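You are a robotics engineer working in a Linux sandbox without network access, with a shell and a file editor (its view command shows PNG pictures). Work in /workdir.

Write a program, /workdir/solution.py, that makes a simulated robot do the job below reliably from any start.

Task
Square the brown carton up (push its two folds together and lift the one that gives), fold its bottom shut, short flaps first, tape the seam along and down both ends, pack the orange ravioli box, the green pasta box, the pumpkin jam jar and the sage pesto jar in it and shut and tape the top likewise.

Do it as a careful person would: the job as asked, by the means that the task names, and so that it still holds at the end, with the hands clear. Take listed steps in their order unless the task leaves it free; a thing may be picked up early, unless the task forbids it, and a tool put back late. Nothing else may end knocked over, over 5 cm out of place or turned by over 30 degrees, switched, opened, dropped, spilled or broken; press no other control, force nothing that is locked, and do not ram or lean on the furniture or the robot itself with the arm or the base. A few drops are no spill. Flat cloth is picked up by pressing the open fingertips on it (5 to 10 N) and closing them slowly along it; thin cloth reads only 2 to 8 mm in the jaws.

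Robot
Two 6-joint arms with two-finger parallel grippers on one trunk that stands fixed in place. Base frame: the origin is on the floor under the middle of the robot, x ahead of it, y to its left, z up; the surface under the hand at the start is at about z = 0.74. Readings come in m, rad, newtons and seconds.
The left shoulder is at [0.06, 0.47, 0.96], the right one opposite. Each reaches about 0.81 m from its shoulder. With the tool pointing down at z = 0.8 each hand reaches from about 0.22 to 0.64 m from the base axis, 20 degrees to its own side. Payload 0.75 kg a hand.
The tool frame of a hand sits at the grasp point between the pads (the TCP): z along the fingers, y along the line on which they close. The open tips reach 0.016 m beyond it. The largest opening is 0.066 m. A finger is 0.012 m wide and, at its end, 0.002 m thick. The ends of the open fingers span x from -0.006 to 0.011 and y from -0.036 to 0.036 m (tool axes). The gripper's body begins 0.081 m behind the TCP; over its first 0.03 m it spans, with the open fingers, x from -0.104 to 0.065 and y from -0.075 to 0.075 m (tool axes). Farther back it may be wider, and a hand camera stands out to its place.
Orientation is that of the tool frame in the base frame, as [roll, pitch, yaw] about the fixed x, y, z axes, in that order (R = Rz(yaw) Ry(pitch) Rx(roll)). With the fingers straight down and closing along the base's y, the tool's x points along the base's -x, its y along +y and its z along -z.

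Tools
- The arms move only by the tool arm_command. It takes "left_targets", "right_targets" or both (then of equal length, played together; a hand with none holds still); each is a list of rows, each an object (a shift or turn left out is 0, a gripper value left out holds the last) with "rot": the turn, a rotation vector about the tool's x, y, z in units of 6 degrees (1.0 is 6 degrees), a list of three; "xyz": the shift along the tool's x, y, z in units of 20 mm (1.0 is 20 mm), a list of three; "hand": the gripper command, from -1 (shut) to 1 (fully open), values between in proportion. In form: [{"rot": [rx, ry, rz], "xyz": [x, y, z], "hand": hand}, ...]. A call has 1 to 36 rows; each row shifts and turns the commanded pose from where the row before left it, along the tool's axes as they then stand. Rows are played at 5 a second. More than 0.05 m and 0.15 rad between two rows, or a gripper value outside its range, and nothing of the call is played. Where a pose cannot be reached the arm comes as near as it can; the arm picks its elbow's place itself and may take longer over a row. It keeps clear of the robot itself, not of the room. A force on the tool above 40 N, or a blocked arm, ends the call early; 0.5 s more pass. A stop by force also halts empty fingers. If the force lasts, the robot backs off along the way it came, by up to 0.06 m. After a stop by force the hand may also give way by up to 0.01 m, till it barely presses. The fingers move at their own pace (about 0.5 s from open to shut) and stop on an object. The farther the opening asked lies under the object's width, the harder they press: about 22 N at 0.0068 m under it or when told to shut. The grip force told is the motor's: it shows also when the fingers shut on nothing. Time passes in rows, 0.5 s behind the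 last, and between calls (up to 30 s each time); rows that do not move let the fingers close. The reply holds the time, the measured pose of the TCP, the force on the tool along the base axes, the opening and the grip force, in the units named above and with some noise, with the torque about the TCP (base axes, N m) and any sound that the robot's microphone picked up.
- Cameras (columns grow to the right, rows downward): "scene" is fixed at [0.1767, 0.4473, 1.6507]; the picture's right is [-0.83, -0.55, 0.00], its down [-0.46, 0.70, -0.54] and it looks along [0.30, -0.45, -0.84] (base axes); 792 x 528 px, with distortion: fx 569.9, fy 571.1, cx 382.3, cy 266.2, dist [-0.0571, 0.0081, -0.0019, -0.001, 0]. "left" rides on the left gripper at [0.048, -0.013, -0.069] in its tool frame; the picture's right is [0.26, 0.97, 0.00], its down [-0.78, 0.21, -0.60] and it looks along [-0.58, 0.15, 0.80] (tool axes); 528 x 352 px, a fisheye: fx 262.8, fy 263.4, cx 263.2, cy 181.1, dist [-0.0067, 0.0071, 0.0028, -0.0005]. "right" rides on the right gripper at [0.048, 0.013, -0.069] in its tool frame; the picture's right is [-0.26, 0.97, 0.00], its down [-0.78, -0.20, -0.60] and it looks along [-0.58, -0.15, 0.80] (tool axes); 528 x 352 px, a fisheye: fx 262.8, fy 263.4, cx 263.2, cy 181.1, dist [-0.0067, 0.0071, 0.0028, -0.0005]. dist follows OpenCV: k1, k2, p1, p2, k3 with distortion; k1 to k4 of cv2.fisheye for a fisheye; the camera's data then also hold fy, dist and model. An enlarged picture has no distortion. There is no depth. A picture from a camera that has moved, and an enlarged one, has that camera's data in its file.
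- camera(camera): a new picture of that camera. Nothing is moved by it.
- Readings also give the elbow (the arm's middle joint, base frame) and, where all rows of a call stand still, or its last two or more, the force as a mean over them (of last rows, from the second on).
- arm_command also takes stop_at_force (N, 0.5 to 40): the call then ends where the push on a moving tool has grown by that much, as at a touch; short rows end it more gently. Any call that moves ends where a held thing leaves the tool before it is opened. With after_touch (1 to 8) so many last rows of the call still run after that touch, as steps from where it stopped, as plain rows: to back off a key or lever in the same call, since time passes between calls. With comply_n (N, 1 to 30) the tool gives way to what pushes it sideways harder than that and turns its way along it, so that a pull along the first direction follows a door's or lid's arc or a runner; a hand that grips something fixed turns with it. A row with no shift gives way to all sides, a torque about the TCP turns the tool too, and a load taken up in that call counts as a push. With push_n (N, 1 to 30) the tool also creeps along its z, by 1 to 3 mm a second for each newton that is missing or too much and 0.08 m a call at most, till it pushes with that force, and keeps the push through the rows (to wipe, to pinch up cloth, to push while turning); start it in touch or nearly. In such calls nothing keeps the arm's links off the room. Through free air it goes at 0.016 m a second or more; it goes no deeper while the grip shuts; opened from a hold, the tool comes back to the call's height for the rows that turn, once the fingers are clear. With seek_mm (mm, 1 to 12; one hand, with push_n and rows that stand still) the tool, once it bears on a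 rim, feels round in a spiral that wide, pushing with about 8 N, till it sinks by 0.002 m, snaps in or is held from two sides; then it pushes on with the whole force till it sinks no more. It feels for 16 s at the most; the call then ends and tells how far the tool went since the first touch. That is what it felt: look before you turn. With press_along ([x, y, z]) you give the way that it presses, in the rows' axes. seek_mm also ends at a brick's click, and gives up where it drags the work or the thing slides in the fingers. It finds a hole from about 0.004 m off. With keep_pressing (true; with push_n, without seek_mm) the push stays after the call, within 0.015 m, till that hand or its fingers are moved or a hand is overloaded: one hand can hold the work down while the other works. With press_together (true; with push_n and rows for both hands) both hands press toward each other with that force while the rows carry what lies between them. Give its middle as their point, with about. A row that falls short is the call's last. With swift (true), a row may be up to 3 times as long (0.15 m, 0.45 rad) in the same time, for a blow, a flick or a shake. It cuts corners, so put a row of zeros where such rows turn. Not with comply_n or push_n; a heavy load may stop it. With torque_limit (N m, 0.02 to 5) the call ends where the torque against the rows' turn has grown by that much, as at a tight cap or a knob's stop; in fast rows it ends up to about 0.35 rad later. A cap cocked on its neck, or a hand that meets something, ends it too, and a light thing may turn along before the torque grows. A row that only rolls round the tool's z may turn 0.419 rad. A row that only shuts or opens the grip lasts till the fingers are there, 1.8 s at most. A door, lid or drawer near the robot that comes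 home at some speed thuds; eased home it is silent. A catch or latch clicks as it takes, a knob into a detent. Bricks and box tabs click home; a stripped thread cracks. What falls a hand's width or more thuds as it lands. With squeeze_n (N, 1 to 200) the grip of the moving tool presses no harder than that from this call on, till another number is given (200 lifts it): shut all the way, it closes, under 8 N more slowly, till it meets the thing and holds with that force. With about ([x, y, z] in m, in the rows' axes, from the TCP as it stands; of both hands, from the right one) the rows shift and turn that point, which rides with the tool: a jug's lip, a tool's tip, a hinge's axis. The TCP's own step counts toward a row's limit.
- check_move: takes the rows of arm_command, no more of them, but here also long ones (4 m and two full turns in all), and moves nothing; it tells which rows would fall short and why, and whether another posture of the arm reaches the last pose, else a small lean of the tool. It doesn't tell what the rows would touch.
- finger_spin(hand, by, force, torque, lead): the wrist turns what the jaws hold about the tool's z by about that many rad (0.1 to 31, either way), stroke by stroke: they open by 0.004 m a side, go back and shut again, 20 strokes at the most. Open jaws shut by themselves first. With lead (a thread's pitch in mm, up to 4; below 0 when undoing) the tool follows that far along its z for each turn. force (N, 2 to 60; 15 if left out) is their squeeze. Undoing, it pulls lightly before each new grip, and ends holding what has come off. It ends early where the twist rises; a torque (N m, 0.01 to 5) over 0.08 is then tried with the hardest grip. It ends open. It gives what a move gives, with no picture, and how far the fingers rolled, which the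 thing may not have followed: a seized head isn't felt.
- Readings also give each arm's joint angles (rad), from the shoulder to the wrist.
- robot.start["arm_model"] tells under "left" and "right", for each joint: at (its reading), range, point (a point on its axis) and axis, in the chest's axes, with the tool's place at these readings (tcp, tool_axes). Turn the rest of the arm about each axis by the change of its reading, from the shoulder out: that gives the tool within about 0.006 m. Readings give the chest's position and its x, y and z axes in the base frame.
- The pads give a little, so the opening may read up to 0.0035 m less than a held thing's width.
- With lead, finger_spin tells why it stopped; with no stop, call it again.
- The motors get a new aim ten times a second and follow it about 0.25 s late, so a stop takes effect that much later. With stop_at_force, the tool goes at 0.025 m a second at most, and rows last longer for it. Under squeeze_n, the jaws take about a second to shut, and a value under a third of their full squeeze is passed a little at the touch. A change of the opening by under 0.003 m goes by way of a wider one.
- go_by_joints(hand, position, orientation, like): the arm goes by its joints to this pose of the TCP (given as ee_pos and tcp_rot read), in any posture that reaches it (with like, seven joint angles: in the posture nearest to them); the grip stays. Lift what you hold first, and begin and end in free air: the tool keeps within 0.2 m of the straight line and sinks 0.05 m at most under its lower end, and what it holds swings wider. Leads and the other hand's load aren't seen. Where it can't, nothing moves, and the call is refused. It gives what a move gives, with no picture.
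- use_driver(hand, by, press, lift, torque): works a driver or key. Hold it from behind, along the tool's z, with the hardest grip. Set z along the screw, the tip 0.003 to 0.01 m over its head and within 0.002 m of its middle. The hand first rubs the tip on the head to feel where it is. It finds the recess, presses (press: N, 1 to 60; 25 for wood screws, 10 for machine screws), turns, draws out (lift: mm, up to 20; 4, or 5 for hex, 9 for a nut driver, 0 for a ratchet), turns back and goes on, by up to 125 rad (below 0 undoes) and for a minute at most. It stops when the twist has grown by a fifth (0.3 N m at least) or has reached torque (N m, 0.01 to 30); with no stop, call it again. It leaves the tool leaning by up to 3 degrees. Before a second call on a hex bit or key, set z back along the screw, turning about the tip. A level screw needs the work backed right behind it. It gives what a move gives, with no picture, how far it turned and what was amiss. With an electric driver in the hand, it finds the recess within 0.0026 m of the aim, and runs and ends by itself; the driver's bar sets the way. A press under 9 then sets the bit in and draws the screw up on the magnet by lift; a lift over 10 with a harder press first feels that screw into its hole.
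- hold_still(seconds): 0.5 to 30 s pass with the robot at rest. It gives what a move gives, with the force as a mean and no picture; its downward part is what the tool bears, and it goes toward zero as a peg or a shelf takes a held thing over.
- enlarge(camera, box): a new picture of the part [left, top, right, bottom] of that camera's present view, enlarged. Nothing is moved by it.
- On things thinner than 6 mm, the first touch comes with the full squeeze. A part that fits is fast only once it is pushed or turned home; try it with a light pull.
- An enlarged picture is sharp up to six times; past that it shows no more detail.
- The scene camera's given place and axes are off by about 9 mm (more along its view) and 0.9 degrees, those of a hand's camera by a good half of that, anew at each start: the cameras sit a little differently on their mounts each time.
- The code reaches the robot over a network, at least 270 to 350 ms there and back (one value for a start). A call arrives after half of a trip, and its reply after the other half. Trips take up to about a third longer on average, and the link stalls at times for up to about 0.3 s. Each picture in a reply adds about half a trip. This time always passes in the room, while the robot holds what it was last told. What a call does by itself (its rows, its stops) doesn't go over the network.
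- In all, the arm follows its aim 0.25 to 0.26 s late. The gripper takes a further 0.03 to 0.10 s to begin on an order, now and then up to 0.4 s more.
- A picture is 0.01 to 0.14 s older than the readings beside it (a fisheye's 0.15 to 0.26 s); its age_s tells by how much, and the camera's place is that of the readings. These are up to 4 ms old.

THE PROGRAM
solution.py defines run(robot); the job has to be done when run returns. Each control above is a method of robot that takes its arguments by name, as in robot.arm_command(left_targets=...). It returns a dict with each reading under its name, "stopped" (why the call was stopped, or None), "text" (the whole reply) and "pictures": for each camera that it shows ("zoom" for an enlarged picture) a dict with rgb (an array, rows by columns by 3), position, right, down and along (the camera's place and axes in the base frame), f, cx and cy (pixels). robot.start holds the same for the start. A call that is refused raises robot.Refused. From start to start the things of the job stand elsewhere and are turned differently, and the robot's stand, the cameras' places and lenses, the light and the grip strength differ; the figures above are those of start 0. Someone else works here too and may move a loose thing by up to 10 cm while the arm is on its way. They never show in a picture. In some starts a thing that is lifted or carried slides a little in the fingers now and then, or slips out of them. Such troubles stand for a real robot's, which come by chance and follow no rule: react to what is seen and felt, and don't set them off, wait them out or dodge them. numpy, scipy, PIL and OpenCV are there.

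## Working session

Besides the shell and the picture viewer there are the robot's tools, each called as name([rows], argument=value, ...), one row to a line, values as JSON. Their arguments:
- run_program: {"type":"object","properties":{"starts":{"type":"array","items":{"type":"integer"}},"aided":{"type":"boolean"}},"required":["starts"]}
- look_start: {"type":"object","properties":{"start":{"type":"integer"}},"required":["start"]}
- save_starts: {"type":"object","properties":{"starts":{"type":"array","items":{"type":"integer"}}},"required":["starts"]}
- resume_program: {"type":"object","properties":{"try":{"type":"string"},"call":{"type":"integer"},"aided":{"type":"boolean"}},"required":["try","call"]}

Start 0 reads:
clock: 0.0
left_ee_pos: [0.3708, 0.1932, 0.9952]
left_tcp_rot: [3.133, -0.009, 3.14]
left_force: [0.4, -0.2, -0.4]
left_ft_torque: [0.0, 0.0, -0.01]
left_grip_width: 0.0659
left_grasp_force: 0.1
left_joint angles: [0.728, 0.215, 0.0, 1.508, 0.0, 1.431, 0.726]
left_elbow: [0.1505, 0.3867, 1.2424]
right_ee_pos: [0.3362, -0.1121, 1.0303]
right_tcp_rot: [-3.133, -0.005, -3.14]
right_force: [-0.4, -0.1, 0.1]
right_ft_torque: [0.04, 0.03, -0.04]
right_grip_width: 0.0661
right_grasp_force: 0.1
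right_joint angles: [0.915, 0.333, 0.0, 1.216, 0.0, 1.602, 0.911]
right_elbow: [0.1541, -0.3478, 1.2249]
chest position: [-0.0, 0.0, 0.96]
chest axes: [[1.0, 0.0004, 0.0], [-0.0004, 1.0, 0.0], [0.0, 0.0, 1.0]]
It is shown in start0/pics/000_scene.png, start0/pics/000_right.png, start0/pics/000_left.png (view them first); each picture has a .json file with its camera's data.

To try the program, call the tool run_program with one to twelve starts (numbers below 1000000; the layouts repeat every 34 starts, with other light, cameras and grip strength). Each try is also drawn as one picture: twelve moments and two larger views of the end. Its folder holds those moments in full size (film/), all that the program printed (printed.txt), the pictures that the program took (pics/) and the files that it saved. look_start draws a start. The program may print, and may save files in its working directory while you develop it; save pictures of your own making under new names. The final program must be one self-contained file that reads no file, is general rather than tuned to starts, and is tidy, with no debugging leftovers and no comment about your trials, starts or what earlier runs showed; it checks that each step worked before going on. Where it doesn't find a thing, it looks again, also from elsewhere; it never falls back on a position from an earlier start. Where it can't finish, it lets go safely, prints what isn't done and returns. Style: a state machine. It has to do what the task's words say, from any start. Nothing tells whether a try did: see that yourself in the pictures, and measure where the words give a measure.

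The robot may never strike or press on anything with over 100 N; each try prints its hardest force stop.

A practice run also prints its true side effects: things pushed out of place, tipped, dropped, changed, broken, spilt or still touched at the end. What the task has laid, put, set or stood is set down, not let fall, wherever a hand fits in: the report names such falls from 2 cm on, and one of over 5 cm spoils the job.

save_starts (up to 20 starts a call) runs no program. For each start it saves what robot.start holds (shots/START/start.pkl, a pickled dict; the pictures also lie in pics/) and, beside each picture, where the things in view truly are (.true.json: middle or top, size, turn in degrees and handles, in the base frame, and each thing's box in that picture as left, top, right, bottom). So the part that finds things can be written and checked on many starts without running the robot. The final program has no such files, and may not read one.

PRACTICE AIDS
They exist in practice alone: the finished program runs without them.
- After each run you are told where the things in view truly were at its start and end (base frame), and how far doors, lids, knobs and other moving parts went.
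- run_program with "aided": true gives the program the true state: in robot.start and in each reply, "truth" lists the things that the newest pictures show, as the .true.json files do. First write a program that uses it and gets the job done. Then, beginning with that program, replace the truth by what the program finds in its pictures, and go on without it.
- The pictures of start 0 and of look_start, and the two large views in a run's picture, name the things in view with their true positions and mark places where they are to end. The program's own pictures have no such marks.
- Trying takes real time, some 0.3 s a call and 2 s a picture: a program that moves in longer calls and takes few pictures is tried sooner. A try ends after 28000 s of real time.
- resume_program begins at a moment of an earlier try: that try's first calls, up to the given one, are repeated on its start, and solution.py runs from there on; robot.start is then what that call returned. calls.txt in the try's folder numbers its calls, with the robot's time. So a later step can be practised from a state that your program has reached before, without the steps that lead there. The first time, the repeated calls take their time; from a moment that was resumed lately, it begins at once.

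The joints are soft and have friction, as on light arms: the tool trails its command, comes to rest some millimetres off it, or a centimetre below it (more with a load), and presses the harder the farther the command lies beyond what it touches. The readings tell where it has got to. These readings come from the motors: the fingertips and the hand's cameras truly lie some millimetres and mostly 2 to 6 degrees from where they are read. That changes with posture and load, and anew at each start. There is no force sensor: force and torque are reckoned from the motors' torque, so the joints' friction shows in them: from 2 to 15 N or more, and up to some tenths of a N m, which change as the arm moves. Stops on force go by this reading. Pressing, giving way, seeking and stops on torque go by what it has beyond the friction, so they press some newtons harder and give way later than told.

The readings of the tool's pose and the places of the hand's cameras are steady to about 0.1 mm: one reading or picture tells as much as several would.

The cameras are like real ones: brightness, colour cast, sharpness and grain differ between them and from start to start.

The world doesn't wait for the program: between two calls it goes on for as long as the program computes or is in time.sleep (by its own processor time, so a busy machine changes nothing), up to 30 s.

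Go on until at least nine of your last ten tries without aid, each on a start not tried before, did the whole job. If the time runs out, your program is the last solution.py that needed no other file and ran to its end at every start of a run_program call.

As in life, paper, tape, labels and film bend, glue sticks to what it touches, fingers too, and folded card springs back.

```bash
cd /workdir; ls -laR . | head -50; for f in start0/pics/*.json; do echo $f; cat $f; echo; done; nproc; free -g; python3 -V
```

```text
.:
total 16
drwxr-xr-x  4 agent agent 4096 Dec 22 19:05 .
drwxr-xr-x 22 root  root  4096 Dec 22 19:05 ..
drwxr-xr-x  2 agent agent 4096 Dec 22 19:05 pics
drwxr-xr-x  3 agent agent 4096 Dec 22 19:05 start0

./pics:
total 8
drwxr-xr-x 2 agent agent 4096 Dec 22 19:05 .
drwxr-xr-x 4 agent agent 4096 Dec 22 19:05 ..

./start0:
total 12
drwxr-xr-x 3 agent agent 4096 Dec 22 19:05 .
drwxr-xr-x 4 agent agent 4096 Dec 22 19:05 ..
drwxr-xr-x 2 agent agent 4096 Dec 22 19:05 pics

./start0/pics:
total 1048
drwxr-xr-x 2 agent agent   4096 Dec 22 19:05 .
drwxr-xr-x 3 agent agent   4096 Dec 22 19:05 ..
-rw-r--r-- 1 agent agent    272 Jan  1  1970 000_left.json
-rw-r--r-- 1 agent agent 242111 Jan  1  1970 000_left.png
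-rw-r--r-- 1 agent agent    275 Jan  1  1970 000_right.json
-rw-r--r-- 1 agent agent 270183 Jan  1  1970 000_right.png
-rw-r--r-- 1 agent agent    278 Jan  1  1970 000_scene.json
-rw-r--r-- 1 agent agent 533421 Jan  1  1970 000_scene.png
start0/pics/000_left.json
{"position": [0.3243, 0.1799, 1.0648], "right": [-0.256, 0.9666, 0.0104], "down": [0.7828, 0.201, 0.589], "along": [0.5672, 0.1589, -0.8081], "f": 262.8, "cx": 263.2, "cy": 181.1, "fy": 263.4, "dist": [-0.0067, 0.0071, 0.0028, -0.0005], "model": "fisheye", "age_s": 0.186}
start0/pics/000_right.json
{"position": [0.2887, -0.0981, 1.1], "right": [0.2531, 0.9674, -0.0119], "down": [0.7813, -0.1971, 0.5923], "along": [0.5705, -0.1592, -0.8057], "f": 262.8, "cx": 263.2, "cy": 181.1, "fy": 263.4, "dist": [-0.0067, 0.0071, 0.0028, -0.0005], "model": "fisheye", "age_s": 0.246}
start0/pics/000_scene.json
{"position": [0.1767, 0.4473, 1.6507], "right": [-0.8333, -0.5528, 0.0], "down": [-0.4636, 0.6989, -0.5447], "along": [0.3011, -0.4539, -0.8386], "f": 569.9, "cx": 382.3, "cy": 266.2, "fy": 571.1, "dist": [-0.0571, 0.0081, -0.0019, -0.001, 0], "model": "radial", "age_s": 0.102}
2
               total        used        free      shared  buff/cache   available
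Mem:               3           0           3           0           0           3
Swap:              0           0           0
Python 3.13.15
```

View /workdir/start0/pics/000_scene.png

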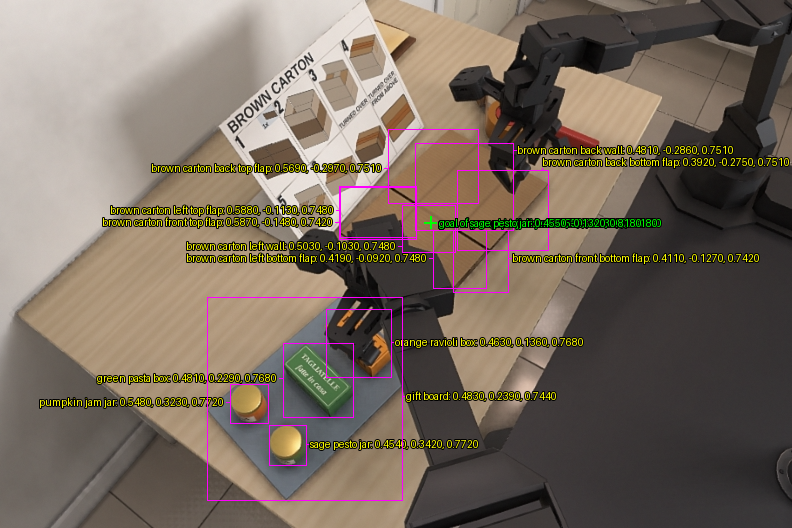

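View /workdir/start0/pics/000_right.png

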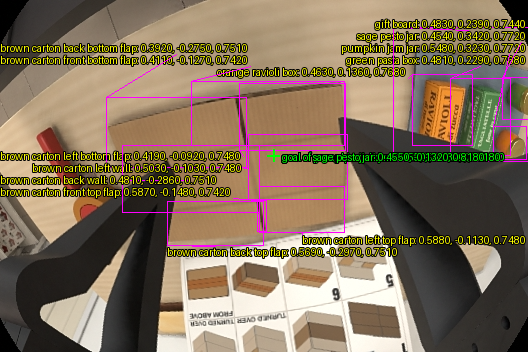

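View /workdir/start0/pics/000_left.png

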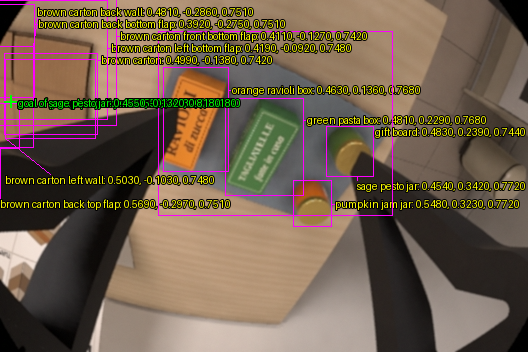

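save_starts(starts=[0,1,2,3,4,5,6,7,8,9,10,11,12,13,14,15,16,17,18,19])

```text
shots/0: start.pkl, pics/000_scene.true.json, pics/000_right.true.json, pics/000_left.true.json
shots/1: start.pkl, pics/000_scene.true.json, pics/000_right.true.json, pics/000_left.true.json
shots/2: start.pkl, pics/000_scene.true.json, pics/000_right.true.json, pics/000_left.true.json
shots/3: start.pkl, pics/000_scene.true.json, pics/000_right.true.json, pics/000_left.true.json
shots/4: start.pkl, pics/000_scene.true.json, pics/000_right.true.json, pics/000_left.true.json
shots/5: start.pkl, pics/000_scene.true.json, pics/000_right.true.json, pics/000_left.true.json
shots/6: start.pkl, pics/000_scene.true.json, pics/000_right.true.json, pics/000_left.true.json
shots/7: start.pkl, pics/000_scene.true.json, pics/000_right.true.json, pics/000_left.true.json
shots/8: start.pkl, pics/000_scene.true.json, pics/000_right.true.json, pics/000_left.true.json
shots/9: start.pkl, pics/000_scene.true.json, pics/000_right.true.json, pics/000_left.true.json
shots/10: start.pkl, pics/000_scene.true.json, pics/000_right.true.json, pics/000_left.true.json
shots/11: start.pkl, pics/000_scene.true.json, pics/000_right.true.json, pics/000_left.true.json
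shots/12: start.pkl, pics/000_scene.true.json, pics/000_right.true.json, pics/000_left.true.json
shots/13: start.pkl, pics/000_scene.true.json, pics/000_right.true.json, pics/000_left.true.json
shots/14: start.pkl, pics/000_scene.true.json, pics/000_right.true.json, pics/000_left.true.json
shots/15: start.pkl, pics/000_scene.true.json, pics/000_right.true.json, pics/000_left.true.json
shots/16: start.pkl, pics/000_scene.true.json, pics/000_right.true.json, pics/000_left.true.json
shots/17: start.pkl, pics/000_scene.true.json, pics/000_right.true.json, pics/000_left.true.json
shots/18: start.pkl, pics/000_scene.true.json, pics/000_right.true.json, pics/000_left.true.json
shots/19: start.pkl, pics/000_scene.true.json, pics/000_right.true.json, pics/000_left.true.json
```

save_starts(starts=[20,21,22,23,24,25,26,27,28,29,30,31,32,33])

```text
shots/20: start.pkl, pics/000_scene.true.json, pics/000_right.true.json, pics/000_left.true.json
shots/21: start.pkl, pics/000_scene.true.json, pics/000_right.true.json, pics/000_left.true.json
shots/22: start.pkl, pics/000_scene.true.json, pics/000_right.true.json, pics/000_left.true.json
shots/23: start.pkl, pics/000_scene.true.json, pics/000_right.true.json, pics/000_left.true.json
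shots/24: start.pkl, pics/000_scene.true.json, pics/000_right.true.json, pics/000_left.true.json
shots/25: start.pkl, pics/000_scene.true.json, pics/000_right.true.json, pics/000_left.true.json
shots/26: start.pkl, pics/000_scene.true.json, pics/000_right.true.json, pics/000_left.true.json
shots/27: start.pkl, pics/000_scene.true.json, pics/000_right.true.json, pics/000_left.true.json
shots/28: start.pkl, pics/000_scene.true.json, pics/000_right.true.json, pics/000_left.true.json
shots/29: start.pkl, pics/000_scene.true.json, pics/000_right.true.json, pics/000_left.true.json
shots/30: start.pkl, pics/000_scene.true.json, pics/000_right.true.json, pics/000_left.true.json
shots/31: start.pkl, pics/000_scene.true.json, pics/000_right.true.json, pics/000_left.true.json
shots/32: start.pkl, pics/000_scene.true.json, pics/000_right.true.json, pics/000_left.true.json
shots/33: start.pkl, pics/000_scene.true.json, pics/000_right.true.json, pics/000_left.true.json
```

```bash
cd /workdir; ls -R shots/0; cat shots/0/pics/000_scene.true.json; echo; python3 -c "
import pickle
s=pickle.load(open('shots/0/start.pkl','rb'))
for k,v in s.items():
    if k=='pictures':
        for c,p in v.items(): print(c,{a:(b if a!='rgb' else b.shape) for a,b in p.items()})
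    else: print(k,':',v)
"; pip list 2>/dev/null
```

```text
shots/0:
pics
start.pkl

shots/0/pics:
000_left.json
000_left.png
000_left.true.json
000_right.json
000_right.png
000_right.true.json
000_scene.json
000_scene.png
000_scene.true.json
{"time_s": 0.0, "things": [{"name": "brown carton", "centre": [0.499, -0.138, 0.742], "size": [0.22, 0.101, 0.004], "yaw": -97.0, "tilt": 0, "foot_top_z": [0.74, 0.743]}, {"name": "orange ravioli box", "centre": [0.463, 0.136, 0.768], "size": [0.11, 0.052, 0.04], "yaw": 169.0, "tilt": 0, "foot_top_z": [0.748, 0.788], "box": [326, 309, 391, 377]}, {"name": "brown carton inside", "top": [0.455, -0.132, 0.818], "size": [0.208, 0.138], "yaw": -97.0}, {"name": "green pasta box", "centre": [0.481, 0.229, 0.768], "size": [0.11, 0.052, 0.04], "yaw": 169.0, "tilt": 0, "foot_top_z": [0.748, 0.788], "box": [283, 343, 353, 417]}, {"name": "pumpkin jam jar", "centre": [0.548, 0.323, 0.772], "size": [0.05, 0.05, 0.048], "yaw": 169.0, "tilt": 0, "foot_top_z": [0.748, 0.796], "box": [230, 384, 268, 423]}, {"name": "sage pesto jar", "centre": [0.454, 0.342, 0.772], "size": [0.05, 0.05, 0.048], "yaw": 169.0, "tilt": 0, "foot_top_z": [0.748, 0.796], "box": [269, 425, 306, 465]}, {"name": "gift board", "centre": [0.483, 0.239, 0.744], "size": [0.2, 0.3, 0.008], "yaw": 169.0, "tilt": 0, "foot_top_z": [0.74, 0.748], "box": [207, 297, 402, 500]}, {"name": "brown carton left bottom flap", "centre": [0.419, -0.092, 0.748], "handles": [[0.387, -0.112, 0.749]], "moves": "turns", "axis": [-0.12, -0.99, 0.03], "pivot": [0.457, -0.097, 0.748], "now": 0.0, "shut_open": [90.0, 0.0], "box": [433, 230, 486, 288]}, {"name": "brown carton front bottom flap", "centre": [0.411, -0.127, 0.742], "handles": [[0.386, -0.088, 0.742]], "moves": "turns", "axis": [0.12, 0.99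, 0.0], "pivot": [0.449, -0.131, 0.742], "now": 0.0, "shut_open": [90.0, 0.0], "box": [453, 230, 508, 292]}, {"name": "brown carton back bottom flap", "centre": [0.392, -0.275, 0.751], "handles": [[0.359, -0.307, 0.751]], "moves": "turns", "axis": [-0.12, -0.99, 0.0], "pivot": [0.43, -0.28, 0.751], "now": 0.0, "shut_open": [90.0, 0.0], "box": [457, 170, 548, 250]}, {"name": "brown carton left wall", "centre": [0.503, -0.103, 0.748], "moves": "turns", "axis": [-0.99, 0.12, 0.0], "pivot": [0.494, -0.177, 0.749], "now": 2.0, "shut_open": [90.0, 0.0], "box": [402, 205, 455, 252]}, {"name": "brown carton back wall", "centre": [0.481, -0.286, 0.751], "moves": "turns", "axis": [-0.99, 0.12, 0.0], "pivot": [0.467, -0.395, 0.749], "now": 178.0, "shut_open": [90.0, 0.0], "box": [415, 143, 513, 230]}, {"name": "brown carton left top flap", "centre": [0.588, -0.113, 0.748], "handles": [[0.617, -0.117, 0.748]], "moves": "turns", "axis": [0.12, 0.99, -0.03], "pivot": [0.55, -0.108, 0.748], "now": 0.0, "shut_open": [90.0, 0.0], "box": [340, 187, 416, 237]}, {"name": "brown carton front top flap", "centre": [0.587, -0.148, 0.742], "handles": [[0.617, -0.152, 0.742]], "moves": "turns", "axis": [-0.12, -0.99, 0.0], "pivot": [0.549, -0.144, 0.742], "now": 0.0, "shut_open": [90.0, 0.0], "box": [339, 186, 416, 239]}, {"name": "brown carton back top flap", "centre": [0.569, -0.297, 0.751], "handles": [[0.598, -0.301, 0.751]], "moves": "turns", "axis": [0.12, 0.99, 0.0], "pivot": [0.531, -0.293, 0.751], "now": 0.0, "shut_open": [90.0, 0.0], "box": [388, 129, 478, 203]}]}
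stopped : None
text : clock: 0.0
left_ee_pos: [0.3708, 0.1932, 0.9952]
left_tcp_rot: [3.133, -0.009, 3.14]
left_force: [0.4, -0.2, -0.4]
left_ft_torque: [0.0, 0.0, -0.01]
left_grip_width: 0.0659
left_grasp_force: 0.1
left_joint angles: [0.728, 0.215, 0.0, 1.508, 0.0, 1.431, 0.726]
left_elbow: [0.1505, 0.3867, 1.2424]
right_ee_pos: [0.3362, -0.1121, 1.0303]
right_tcp_rot: [-3.133, -0.005, -3.14]
right_force: [-0.4, -0.1, 0.1]
right_ft_torque: [0.04, 0.03, -0.04]
right_grip_width: 0.0661
right_grasp_force: 0.1
right_joint angles: [0.915, 0.333, 0.0, 1.216, 0.0, 1.602, 0.911]
right_elbow: [0.1541, -0.3478, 1.2249]
chest position: [-0.0, 0.0, 0.96]
chest axes: [[1.0, 0.0004, 0.0], [-0.0004, 1.0, 0.0], [0.0, 0.0, 1.0]]
clock : 0.0
left_ee_pos : [0.3708, 0.1932, 0.9952]
left_tcp_rot : [3.133, -0.009, 3.14]
left_force : [0.4, -0.2, -0.4]
left_ft_torque : [0.0, 0.0, -0.01]
left_grip_width : 0.0659
left_grasp_force : 0.1
left_joint angles : [0.728, 0.215, 0.0, 1.508, 0.0, 1.431, 0.726]
left_elbow : [0.1505, 0.3867, 1.2424]
right_ee_pos : [0.3362, -0.1121, 1.0303]
right_tcp_rot : [-3.133, -0.005, -3.14]
right_force : [-0.4, -0.1, 0.1]
right_ft_torque : [0.04, 0.03, -0.04]
right_grip_width : 0.0661
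right_grasp_force : 0.1
right_joint angles : [0.915, 0.333, 0.0, 1.216, 0.0, 1.602, 0.911]
right_elbow : [0.1541, -0.3478, 1.2249]
chest position : [-0.0, 0.0, 0.96]
chest axes : [[1.0, 0.0004, 0.0], [-0.0004, 1.0, 0.0], [0.0, 0.0, 1.0]]
scene {'position': array([0.1767, 0.4473, 1.6507]), 'right': array([-0.8333, -0.5528,  0.    ]), 'down': array([-0.4636,  0.6989, -0.5447]), 'along': array([ 0.3011, -0.4539, -0.8386]), 'f': 569.9, 'cx': 382.3, 'cy': 266.2, 'fy': 571.1, 'dist': array([-0.0571,  0.0081, -0.0019, -0.001 ,  0.    ]), 'model': 'radial', 'age_s': 0.102, 'rgb': (528, 792, 3)}
right {'position': array([ 0.2887, -0.0981,  1.1   ]), 'right': array([ 0.2531,  0.9674, -0.0119]), 'down': array([ 0.7813, -0.1971,  0.5923]), 'along': array([ 0.5705, -0.1592, -0.8057]), 'f': 262.8, 'cx': 263.2, 'cy': 181.1, 'fy': 263.4, 'dist': array([-0.0067,  0.0071,  0.0028, -0.0005]), 'model': 'fisheye', 'age_s': 0.246, 'rgb': (352, 528, 3)}
left {'position': array([0.3243, 0.1799, 1.0648]), 'right': array([-0.256 ,  0.9666,  0.0104]), 'down': array([0.7828, 0.201 , 0.589 ]), 'along': array([ 0.5672,  0.1589, -0.8081]), 'f': 262.8, 'cx': 263.2, 'cy': 181.1, 'fy': 263.4, 'dist': array([-0.0067,  0.0071,  0.0028, -0.0005]), 'model': 'fisheye', 'age_s': 0.186, 'rgb': (352, 528, 3)}
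arm_model : {'left': {'at': [0.7278, 0.21537, 0.0, 1.50779, 0.00052, 1.43169, 0.72553], 'range': [[-3.05433, 3.05433], [-1.81514, 1.22173], [0.0, 0.0], [0.03491, 3.10669], [-3.05433, 3.05433], [-1.8326, 2.19911], [-3.05433, 3.05433]], 'point': [[0.06, 0.47, -0.048], [0.06, 0.47, 0.0], [0.06, 0.47, 0.0], [0.1513, 0.3887, 0.2803], [0.2989, 0.2571, 0.25], [0.3727, 0.1914, 0.2348], [0.3716, 0.1922, 0.1301]], 'axis': [[0.0, 0.0, -1.0], [0.6653, 0.7466, 0.0], [0.0, 0.0, 0.0], [0.6653, 0.7466, 0.0], [-0.7379, 0.6576, 0.1517], [0.6652, 0.7466, -0.0005], [0.0101, -0.0083, 0.9999]], 'slides': [False, False, False, False, False, False, False], 'tcp': [0.3707, 0.193, 0.0351], 'tool_axes': [[-1.0, 0.0014, 0.0093], [0.0015, 1.0, 0.0083], [-0.0093, 0.0083, -0.9999]]}, 'right': {'at': [0.91403, 0.33318, 0.0, 1.21719, -0.0007, 1.60274, 0.91159], 'range': [[-3.05433, 3.05433], [-1.81514, 1.22173], [0.0, 0.0], [0.03491, 3.10669], [-3.05433, 3.05433], [-1.8326, 2.19911], [-3.05433, 3.05433]], 'point': [[0.06, -0.47, -0.0481], [0.06, -0.47, 0.0], [0.06, -0.47, 0.0], [0.1543, -0.3477, 0.264], [0.2764, -0.1894, 0.2681], [0.3374, -0.1102, 0.2701], [0.3367, -0.1112, 0.1654]], 'axis': [[0.0, 0.0, 1.0], [-0.792, 0.6106, 0.0], [0.0, 0.0, 0.0], [-0.792, 0.6106, 0.0], [0.6104, 0.7918, 0.0203], [-0.792, 0.6106, -0.0007], [-0.0065, -0.0096, -0.9999]], 'slides': [False, False, False, False, False, False, False], 'tcp': [0.3362, -0.1121, 0.0704], 'tool_axes': [[-1.0, -0.0017, 0.0058], [-0.0017, 1.0, -0.0096], [-0.0057, -0.0096, -0.9999]]}}
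```

```bash
cd /workdir; python3 -c "
from PIL import Image
import pickle
ims=[Image.fromarray(pickle.load(open(f'shots/{i}/start.pkl','rb'))['scene']['rgb']) if 'scene' in pickle.load(open(f'shots/{i}/start.pkl','rb')) else None for i in range(1)]
print(list(pickle.load(open('shots/0/start.pkl','rb')).keys()))
"; python3 -c "
import numpy,scipy,cv2,PIL;print(numpy.__version__,scipy.__version__,cv2.__version__,PIL.__version__)
try:
    import matplotlib; print('mpl')
except Exception as e: print(e)
try:
    import mujoco; print('mujoco')
except Exception as e: print(e)
"; which gcc g++ cc
```

```text
['stopped', 'text', 'clock', 'left_ee_pos', 'left_tcp_rot', 'left_force', 'left_ft_torque', 'left_grip_width', 'left_grasp_force', 'left_joint angles', 'left_elbow', 'right_ee_pos', 'right_tcp_rot', 'right_force', 'right_ft_torque', 'right_grip_width', 'right_grasp_force', 'right_joint angles', 'right_elbow', 'chest position', 'chest axes', 'pictures', 'arm_model']
2.3.5 1.16.1 4.12.0 12.3.0
No module named 'matplotlib'
mujocowhich: no gcc in (/usr/local/sbin:/usr/local/bin:/usr/sbin:/usr/bin:/sbin:/bin)
which: no g++ in (/usr/local/sbin:/usr/local/bin:/usr/sbin:/usr/bin:/sbin:/bin)
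which: no cc in (/usr/local/sbin:/usr/local/bin:/usr/sbin:/usr/bin:/sbin:/bin)
```

View /workdir/shots/0/pics/000_scene.png

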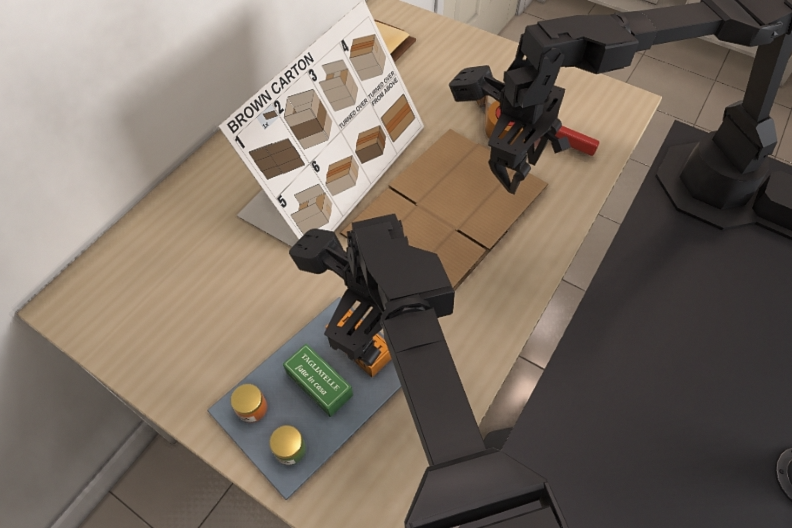

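```bash
cd /workdir; mkdir -p tmp; python3 -c "
from PIL import Image
for k in range(3):
    W=Image.new('RGB',(528*4,352*3))
    for j in range(12):
        i=k*12+j
        if i>33: break
        W.paste(Image.open(f'shots/{i}/pics/000_scene.png').resize((528,352)),((j%4)*528,(j//4)*352))
    W.save(f'tmp/mont{k}.png')
"
python3 -c "
import json
for i in range(34):
    d={}
    for c in ('scene','left','right'):
        for t in json.load(open(f'shots/{i}/pics/000_{c}.true.json'))['things']: d[t['name']]=t
    s=f'{i:2d} '
    for n,t in d.items():
        if 'flap' in n or 'wall' in n: continue
        s+=f\"| {n[:12]} {t.get('centre',t.get('top'))} {t.get('yaw')} \"
        if 'carton' in n or 'tape' in n: s+=str(t['size'])
    print(s)
"
```

```text
 0 | brown carton [0.499, -0.138, 0.742] -97.0 [0.22, 0.101, 0.004]| orange ravio [0.463, 0.136, 0.768] 169.0 | brown carton [0.455, -0.132, 0.818] -97.0 [0.208, 0.138]| green pasta  [0.481, 0.229, 0.768] 169.0 | pumpkin jam  [0.548, 0.323, 0.772] 169.0 | sage pesto j [0.454, 0.342, 0.772] 169.0 | gift board [0.483, 0.239, 0.744] 169.0 
 1 | brown carton [0.34, -0.163, 0.742] -75.0 [0.22, 0.101, 0.004]| orange ravio [0.569, 0.083, 0.768] -94.0 | brown carton [0.297, -0.175, 0.818] -75.0 [0.208, 0.138]| green pasta  [0.474, 0.089, 0.768] -94.0 | pumpkin jam  [0.373, 0.145, 0.772] -94.0 | sage pesto j [0.366, 0.049, 0.772] -94.0 | gift board [0.464, 0.09, 0.744] -94.0 | carton leafl [0.676, -0.268, 0.873] -105.0 [0.42, 0.193, 0.265]
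 2 | brown carton [0.475, -0.11, 0.742] -90.0 [0.22, 0.101, 0.004]| orange ravio [0.513, 0.098, 0.768] -179.0 | brown carton [0.43, -0.11, 0.818] -90.0 [0.208, 0.138]| green pasta  [0.511, 0.193, 0.768] -179.0 | pumpkin jam  [0.557, 0.299, 0.772] -179.0 | sage pesto j [0.461, 0.297, 0.772] -179.0 | gift board [0.511, 0.203, 0.744] -179.0 
 3 | brown carton [0.4, -0.055, 0.742] -106.0 [0.22, 0.101, 0.004]| orange ravio [0.375, 0.212, 0.768] 131.0 | brown carton [0.357, -0.043, 0.818] -106.0 [0.208, 0.138]| green pasta  [0.446, 0.275, 0.768] 131.0 | pumpkin jam  [0.557, 0.307, 0.772] 131.0 | sage pesto j [0.494, 0.38, 0.772] 131.0 | gift board [0.454, 0.281, 0.744] 131.0 
 4 | brown carton [0.47, -0.127, 0.742] -105.0 [0.22, 0.101, 0.004]| orange ravio [0.471, 0.219, 0.768] 102.0 | brown carton [0.427, -0.115, 0.818] -105.0 [0.208, 0.138]| green pasta  [0.564, 0.238, 0.768] 102.0 | pumpkin jam  [0.677, 0.212, 0.772] 102.0 | sage pesto j [0.657, 0.307, 0.772] 102.0 
 5 | brown carton [0.338, -0.119, 0.742] -107.0 [0.22, 0.101, 0.004]| orange ravio [0.347, 0.359, 0.768] 3.0 | brown carton [0.295, -0.106, 0.818] -107.0 [0.208, 0.138]| green pasta  [0.352, 0.264, 0.768] 3.0 | pumpkin jam  [0.311, 0.157, 0.772] 3.0 | sage pesto j [0.407, 0.162, 0.772] 3.0 | gift board [0.353, 0.254, 0.744] 3.0 
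 6 | brown carton [0.398, -0.121, 0.742] -104.0 [0.22, 0.101, 0.004]| orange ravio [0.371, 0.139, 0.768] 132.0 | brown carton [0.354, -0.111, 0.818] -104.0 [0.208, 0.138]| green pasta  [0.442, 0.202, 0.768] 132.0 | pumpkin jam  [0.552, 0.237, 0.772] 132.0 | sage pesto j [0.488, 0.308, 0.772] 132.0 | gift board [0.449, 0.209, 0.744] 132.0 
 7 | brown carton [0.425, -0.06, 0.742] -90.0 [0.22, 0.101, 0.004]| orange ravio [0.363, 0.263, 0.768] 76.0 | brown carton [0.38, -0.06, 0.818] -90.0 [0.208, 0.138]| green pasta  [0.455, 0.24, 0.768] 76.0 | pumpkin jam  [0.545, 0.167, 0.772] 76.0 | sage pesto j [0.569, 0.26, 0.772] 76.0 | gift board [0.465, 0.237, 0.744] 76.0 
 8 | brown carton [0.476, -0.154, 0.742] -93.0 [0.22, 0.101, 0.004]| orange ravio [0.605, 0.077, 0.768] -165.0 | brown carton [0.431, -0.152, 0.818] -93.0 [0.208, 0.138]| green pasta  [0.581, 0.168, 0.768] -165.0 | pumpkin jam  [0.6, 0.282, 0.772] -165.0 | sage pesto j [0.507, 0.257, 0.772] -165.0 | gift board [0.578, 0.178, 0.744] -165.0 
 9 | brown carton [0.432, -0.074, 0.742] -103.0 [0.22, 0.101, 0.004]| orange ravio [0.586, 0.259, 0.768] -73.0 | brown carton [0.389, -0.064, 0.818] -103.0 [0.208, 0.138]| green pasta  [0.495, 0.231, 0.768] -73.0 | pumpkin jam  [0.38, 0.245, 0.772] -73.0 | sage pesto j [0.409, 0.154, 0.772] -73.0 | gift board [0.485, 0.228, 0.744] -73.0 
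10 | brown carton [0.323, -0.17, 0.742] -104.0 [0.22, 0.101, 0.004]| orange ravio [0.345, 0.051, 0.768] 154.0 | brown carton [0.279, -0.159, 0.818] -104.0 [0.208, 0.138]| green pasta  [0.387, 0.136, 0.768] 154.0 | pumpkin jam  [0.476, 0.21, 0.772] 154.0 | sage pesto j [0.39, 0.252, 0.772] 154.0 | gift board [0.391, 0.145, 0.744] 154.0 
11 | brown carton [0.425, -0.16, 0.742] -90.0 [0.22, 0.101, 0.004]| orange ravio [0.43, 0.151, 0.768] 95.0 | brown carton [0.38, -0.16, 0.818] -90.0 [0.208, 0.138]| green pasta  [0.525, 0.159, 0.768] 95.0 | pumpkin jam  [0.634, 0.121, 0.772] 95.0 | sage pesto j [0.625, 0.216, 0.772] 95.0 | gift board [0.535, 0.16, 0.744] 95.0 
12 | orange ravio [0.292, 0.242, 0.768] 80.0 | brown carton [0.282, -0.106, 0.818] -82.0 [0.208, 0.138]| green pasta  [0.386, 0.226, 0.768] 80.0 | pumpkin jam  [0.48, 0.16, 0.772] 80.0 | sage pesto j [0.497, 0.254, 0.772] 80.0 | gift board [0.395, 0.224, 0.744] 80.0 
13 | brown carton [0.405, -0.052, 0.742] -82.0 [0.22, 0.101, 0.004]| orange ravio [0.515, 0.35, 0.768] -36.0 | brown carton [0.361, -0.059, 0.818] -82.0 [0.208, 0.138]| green pasta  [0.46, 0.273, 0.768] -36.0 | pumpkin jam  [0.36, 0.215, 0.772] -36.0 | sage pesto j [0.438, 0.159, 0.772] -36.0 | gift board [0.454, 0.265, 0.744] -36.0 
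14 | brown carton [0.369, -0.03, 0.742] -72.0 [0.22, 0.101, 0.004]| orange ravio [0.518, 0.282, 0.768] -83.0 | brown carton [0.327, -0.044, 0.818] -72.0 [0.208, 0.138]| green pasta  [0.424, 0.271, 0.768] -83.0 | pumpkin jam  [0.314, 0.306, 0.772] -83.0 | sage pesto j [0.325, 0.211, 0.772] -83.0 | gift board [0.414, 0.27, 0.744] -83.0 
15 | brown carton [0.458, -0.022, 0.742] -71.0 [0.22, 0.101, 0.004]| orange ravio [0.433, 0.393, 0.768] -17.0 | brown carton [0.416, -0.037, 0.818] -71.0 [0.208, 0.138]| green pasta  [0.406, 0.302, 0.768] -17.0 | pumpkin jam  [0.329, 0.216, 0.772] -17.0 | sage pesto j [0.421, 0.188, 0.772] -17.0 | gift board [0.403, 0.293, 0.744] -17.0 
16 | orange ravio [0.496, 0.313, 0.768] -3.0 | brown carton [0.441, -0.086, 0.818] -94.0 [0.208, 0.138]| green pasta  [0.491, 0.218, 0.768] -3.0 | pumpkin jam  [0.438, 0.116, 0.772] -3.0 | sage pesto j [0.534, 0.111, 0.772] -3.0 | gift board [0.491, 0.208, 0.744] -3.0 
17 | orange ravio [0.672, 0.171, 0.768] -104.0 | brown carton [0.43, -0.11, 0.818] -87.0 [0.208, 0.138]| green pasta  [0.58, 0.194, 0.768] -104.0 | pumpkin jam  [0.49, 0.267, 0.772] -104.0 | sage pesto j [0.467, 0.173, 0.772] -104.0 | gift board [0.571, 0.197, 0.744] -104.0 
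18 | brown carton [0.459, -0.061, 0.742] -76.0 [0.22, 0.101, 0.004]| orange ravio [0.682, 0.264, 0.768] -75.0 | brown carton [0.416, -0.072, 0.818] -76.0 [0.208, 0.138]| green pasta  [0.59, 0.239, 0.768] -75.0 | pumpkin jam  [0.476, 0.258, 0.772] -75.0 | sage pesto j [0.501, 0.165, 0.772] -75.0 | gift board [0.58, 0.236, 0.744] -75.0 
19 | orange ravio [0.523, 0.003, 0.768] -165.0 | brown carton [0.402, -0.194, 0.818] -115.0 [0.208, 0.138]| green pasta  [0.499, 0.095, 0.768] -165.0 | pumpkin jam  [0.518, 0.209, 0.772] -165.0 | sage pesto j [0.425, 0.184, 0.772] -165.0 | gift board [0.496, 0.105, 0.744] -165.0 
20 | brown carton [0.392, -0.141, 0.742] -73.0 [0.22, 0.101, 0.004]| orange ravio [0.578, 0.11, 0.768] -111.0 | brown carton [0.349, -0.154, 0.818] -73.0 [0.208, 0.138]| green pasta  [0.489, 0.143, 0.768] -111.0 | pumpkin jam  [0.408, 0.225, 0.772] -111.0 | sage pesto j [0.374, 0.135, 0.772] -111.0 | gift board [0.48, 0.147, 0.744] -111.0 
21 | brown carton [0.375, -0.138, 0.742] -84.0 [0.22, 0.101, 0.004]| orange ravio [0.41, 0.086, 0.768] 166.0 | brown carton [0.331, -0.143, 0.818] -84.0 [0.208, 0.138]| green pasta  [0.434, 0.178, 0.768] 166.0 | pumpkin jam  [0.507, 0.267, 0.772] 166.0 | sage pesto j [0.414, 0.291, 0.772] 166.0 | gift board [0.437, 0.187, 0.744] 166.0 
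22 | brown carton [0.439, -0.157, 0.742] -95.0 [0.22, 0.101, 0.004]| orange ravio [0.393, 0.305, 0.768] -6.0 | brown carton [0.395, -0.153, 0.818] -95.0 [0.208, 0.138]| green pasta  [0.383, 0.211, 0.768] -6.0 | pumpkin jam  [0.324, 0.112, 0.772] -6.0 | sage pesto j [0.419, 0.101, 0.772] -6.0 | gift board [0.382, 0.201, 0.744] -6.0 
23 | brown carton [0.331, -0.264, 0.742] -72.0 [0.22, 0.101, 0.004]| orange ravio [0.318, 0.152, 0.768] 77.0 | brown carton [0.289, -0.278, 0.818] -72.0 [0.208, 0.138]| green pasta  [0.411, 0.131, 0.768] 77.0 | pumpkin jam  [0.502, 0.06, 0.772] 77.0 | sage pesto j [0.524, 0.154, 0.772] 77.0 | gift board [0.42, 0.129, 0.744] 77.0 | carton leafl [0.701, -0.276, 0.873] -108.0 [0.42, 0.193, 0.265]
24 | brown carton [0.453, -0.134, 0.742] -60.0 [0.22, 0.101, 0.004]| orange ravio [0.436, 0.112, 0.768] 100.0 | brown carton [0.414, -0.156, 0.818] -60.0 [0.208, 0.138]| green pasta  [0.529, 0.128, 0.768] 100.0 | pumpkin jam  [0.641, 0.099, 0.772] 100.0 | sage pesto j [0.624, 0.194, 0.772] 100.0 | gift board [0.539, 0.13, 0.744] 100.0 
25 | brown carton [0.399, -0.1, 0.742] -102.0 [0.22, 0.101, 0.004]| orange ravio [0.413, 0.087, 0.768] 176.0 | brown carton [0.356, -0.09, 0.818] -102.0 [0.208, 0.138]| green pasta  [0.419, 0.181, 0.768] 176.0 | pumpkin jam  [0.475, 0.283, 0.772] 176.0 | sage pesto j [0.379, 0.29, 0.772] 176.0 | gift board [0.42, 0.191, 0.744] 176.0 
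26 | brown carton [0.344, -0.139, 0.742] -83.0 [0.22, 0.101, 0.004]| orange ravio [0.562, 0.159, 0.768] -82.0 | brown carton [0.299, -0.145, 0.818] -83.0 [0.208, 0.138]| green pasta  [0.468, 0.147, 0.768] -82.0 | pumpkin jam  [0.357, 0.18, 0.772] -82.0 | sage pesto j [0.37, 0.085, 0.772] -82.0 | gift board [0.458, 0.145, 0.744] -82.0 
27 | brown carton [0.404, -0.111, 0.742] -95.0 [0.22, 0.101, 0.004]| orange ravio [0.455, 0.133, 0.768] 97.0 | brown carton [0.36, -0.107, 0.818] -95.0 [0.208, 0.138]| green pasta  [0.55, 0.144, 0.768] 97.0 | pumpkin jam  [0.66, 0.11, 0.772] 97.0 | sage pesto j [0.648, 0.205, 0.772] 97.0 | gift board [0.56, 0.146, 0.744] 97.0 
28 | brown carton [0.398, -0.128, 0.742] -86.0 [0.22, 0.101, 0.004]| orange ravio [0.371, 0.061, 0.768] -177.0 | brown carton [0.353, -0.13, 0.818] -86.0 [0.208, 0.138]| green pasta  [0.366, 0.156, 0.768] -177.0 | pumpkin jam  [0.409, 0.263, 0.772] -177.0 | sage pesto j [0.314, 0.259, 0.772] -177.0 | gift board [0.366, 0.166, 0.744] -177.0 
29 | brown carton [0.428, -0.13, 0.742] -68.0 [0.22, 0.101, 0.004]| orange ravio [0.345, 0.125, 0.768] 108.0 | brown carton [0.386, -0.147, 0.818] -68.0 [0.208, 0.138]| green pasta  [0.435, 0.155, 0.768] 108.0 | pumpkin jam  [0.55, 0.143, 0.772] 108.0 | sage pesto j [0.519, 0.234, 0.772] 108.0 
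30 | brown carton [0.455, -0.104, 0.742] -124.0 [0.22, 0.101, 0.004]| orange ravio [0.312, 0.244, 0.768] 70.0 | brown carton [0.418, -0.079, 0.818] -124.0 [0.208, 0.138]| green pasta  [0.402, 0.211, 0.768] 70.0 | pumpkin jam  [0.484, 0.131, 0.772] 70.0 | sage pesto j [0.517, 0.221, 0.772] 70.0 | gift board [0.411, 0.208, 0.744] 70.0 
31 | brown carton [0.332, -0.165, 0.742] -87.0 [0.22, 0.101, 0.004]| orange ravio [0.481, 0.078, 0.768] -166.0 | brown carton [0.288, -0.167, 0.818] -87.0 [0.208, 0.138]| green pasta  [0.458, 0.17, 0.768] -166.0 | pumpkin jam  [0.479, 0.284, 0.772] -166.0 | sage pesto j [0.386, 0.26, 0.772] -166.0 | gift board [0.455, 0.18, 0.744] -166.0 | carton leafl [0.709, -0.199, 0.873] -92.0 [0.42, 0.193, 0.265]
32 | brown carton [0.462, -0.161, 0.742] -109.0 [0.22, 0.101, 0.004]| orange ravio [0.431, 0.05, 0.768] -177.0 | brown carton [0.42, -0.147, 0.818] -109.0 [0.208, 0.138]| green pasta  [0.426, 0.145, 0.768] -177.0 | pumpkin jam  [0.469, 0.253, 0.772] -177.0 | sage pesto j [0.373, 0.248, 0.772] -177.0 | gift board [0.426, 0.155, 0.744] -177.0 
33 | brown carton [0.421, -0.151, 0.742] -102.0 [0.22, 0.101, 0.004]| orange ravio [0.557, 0.245, 0.768] -48.0 | brown carton [0.377, -0.142, 0.818] -102.0 [0.208, 0.138]| green pasta  [0.487, 0.182, 0.768] -48.0 | pumpkin jam  [0.377, 0.147, 0.772] -48.0 | sage pesto j [0.441, 0.076, 0.772] -48.0 | gift board [0.479, 0.175, 0.744] -48.0 | red tape gun [0.424, -0.495, 0.769] 12.0 [0.307, 0.125, 0.058]
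```

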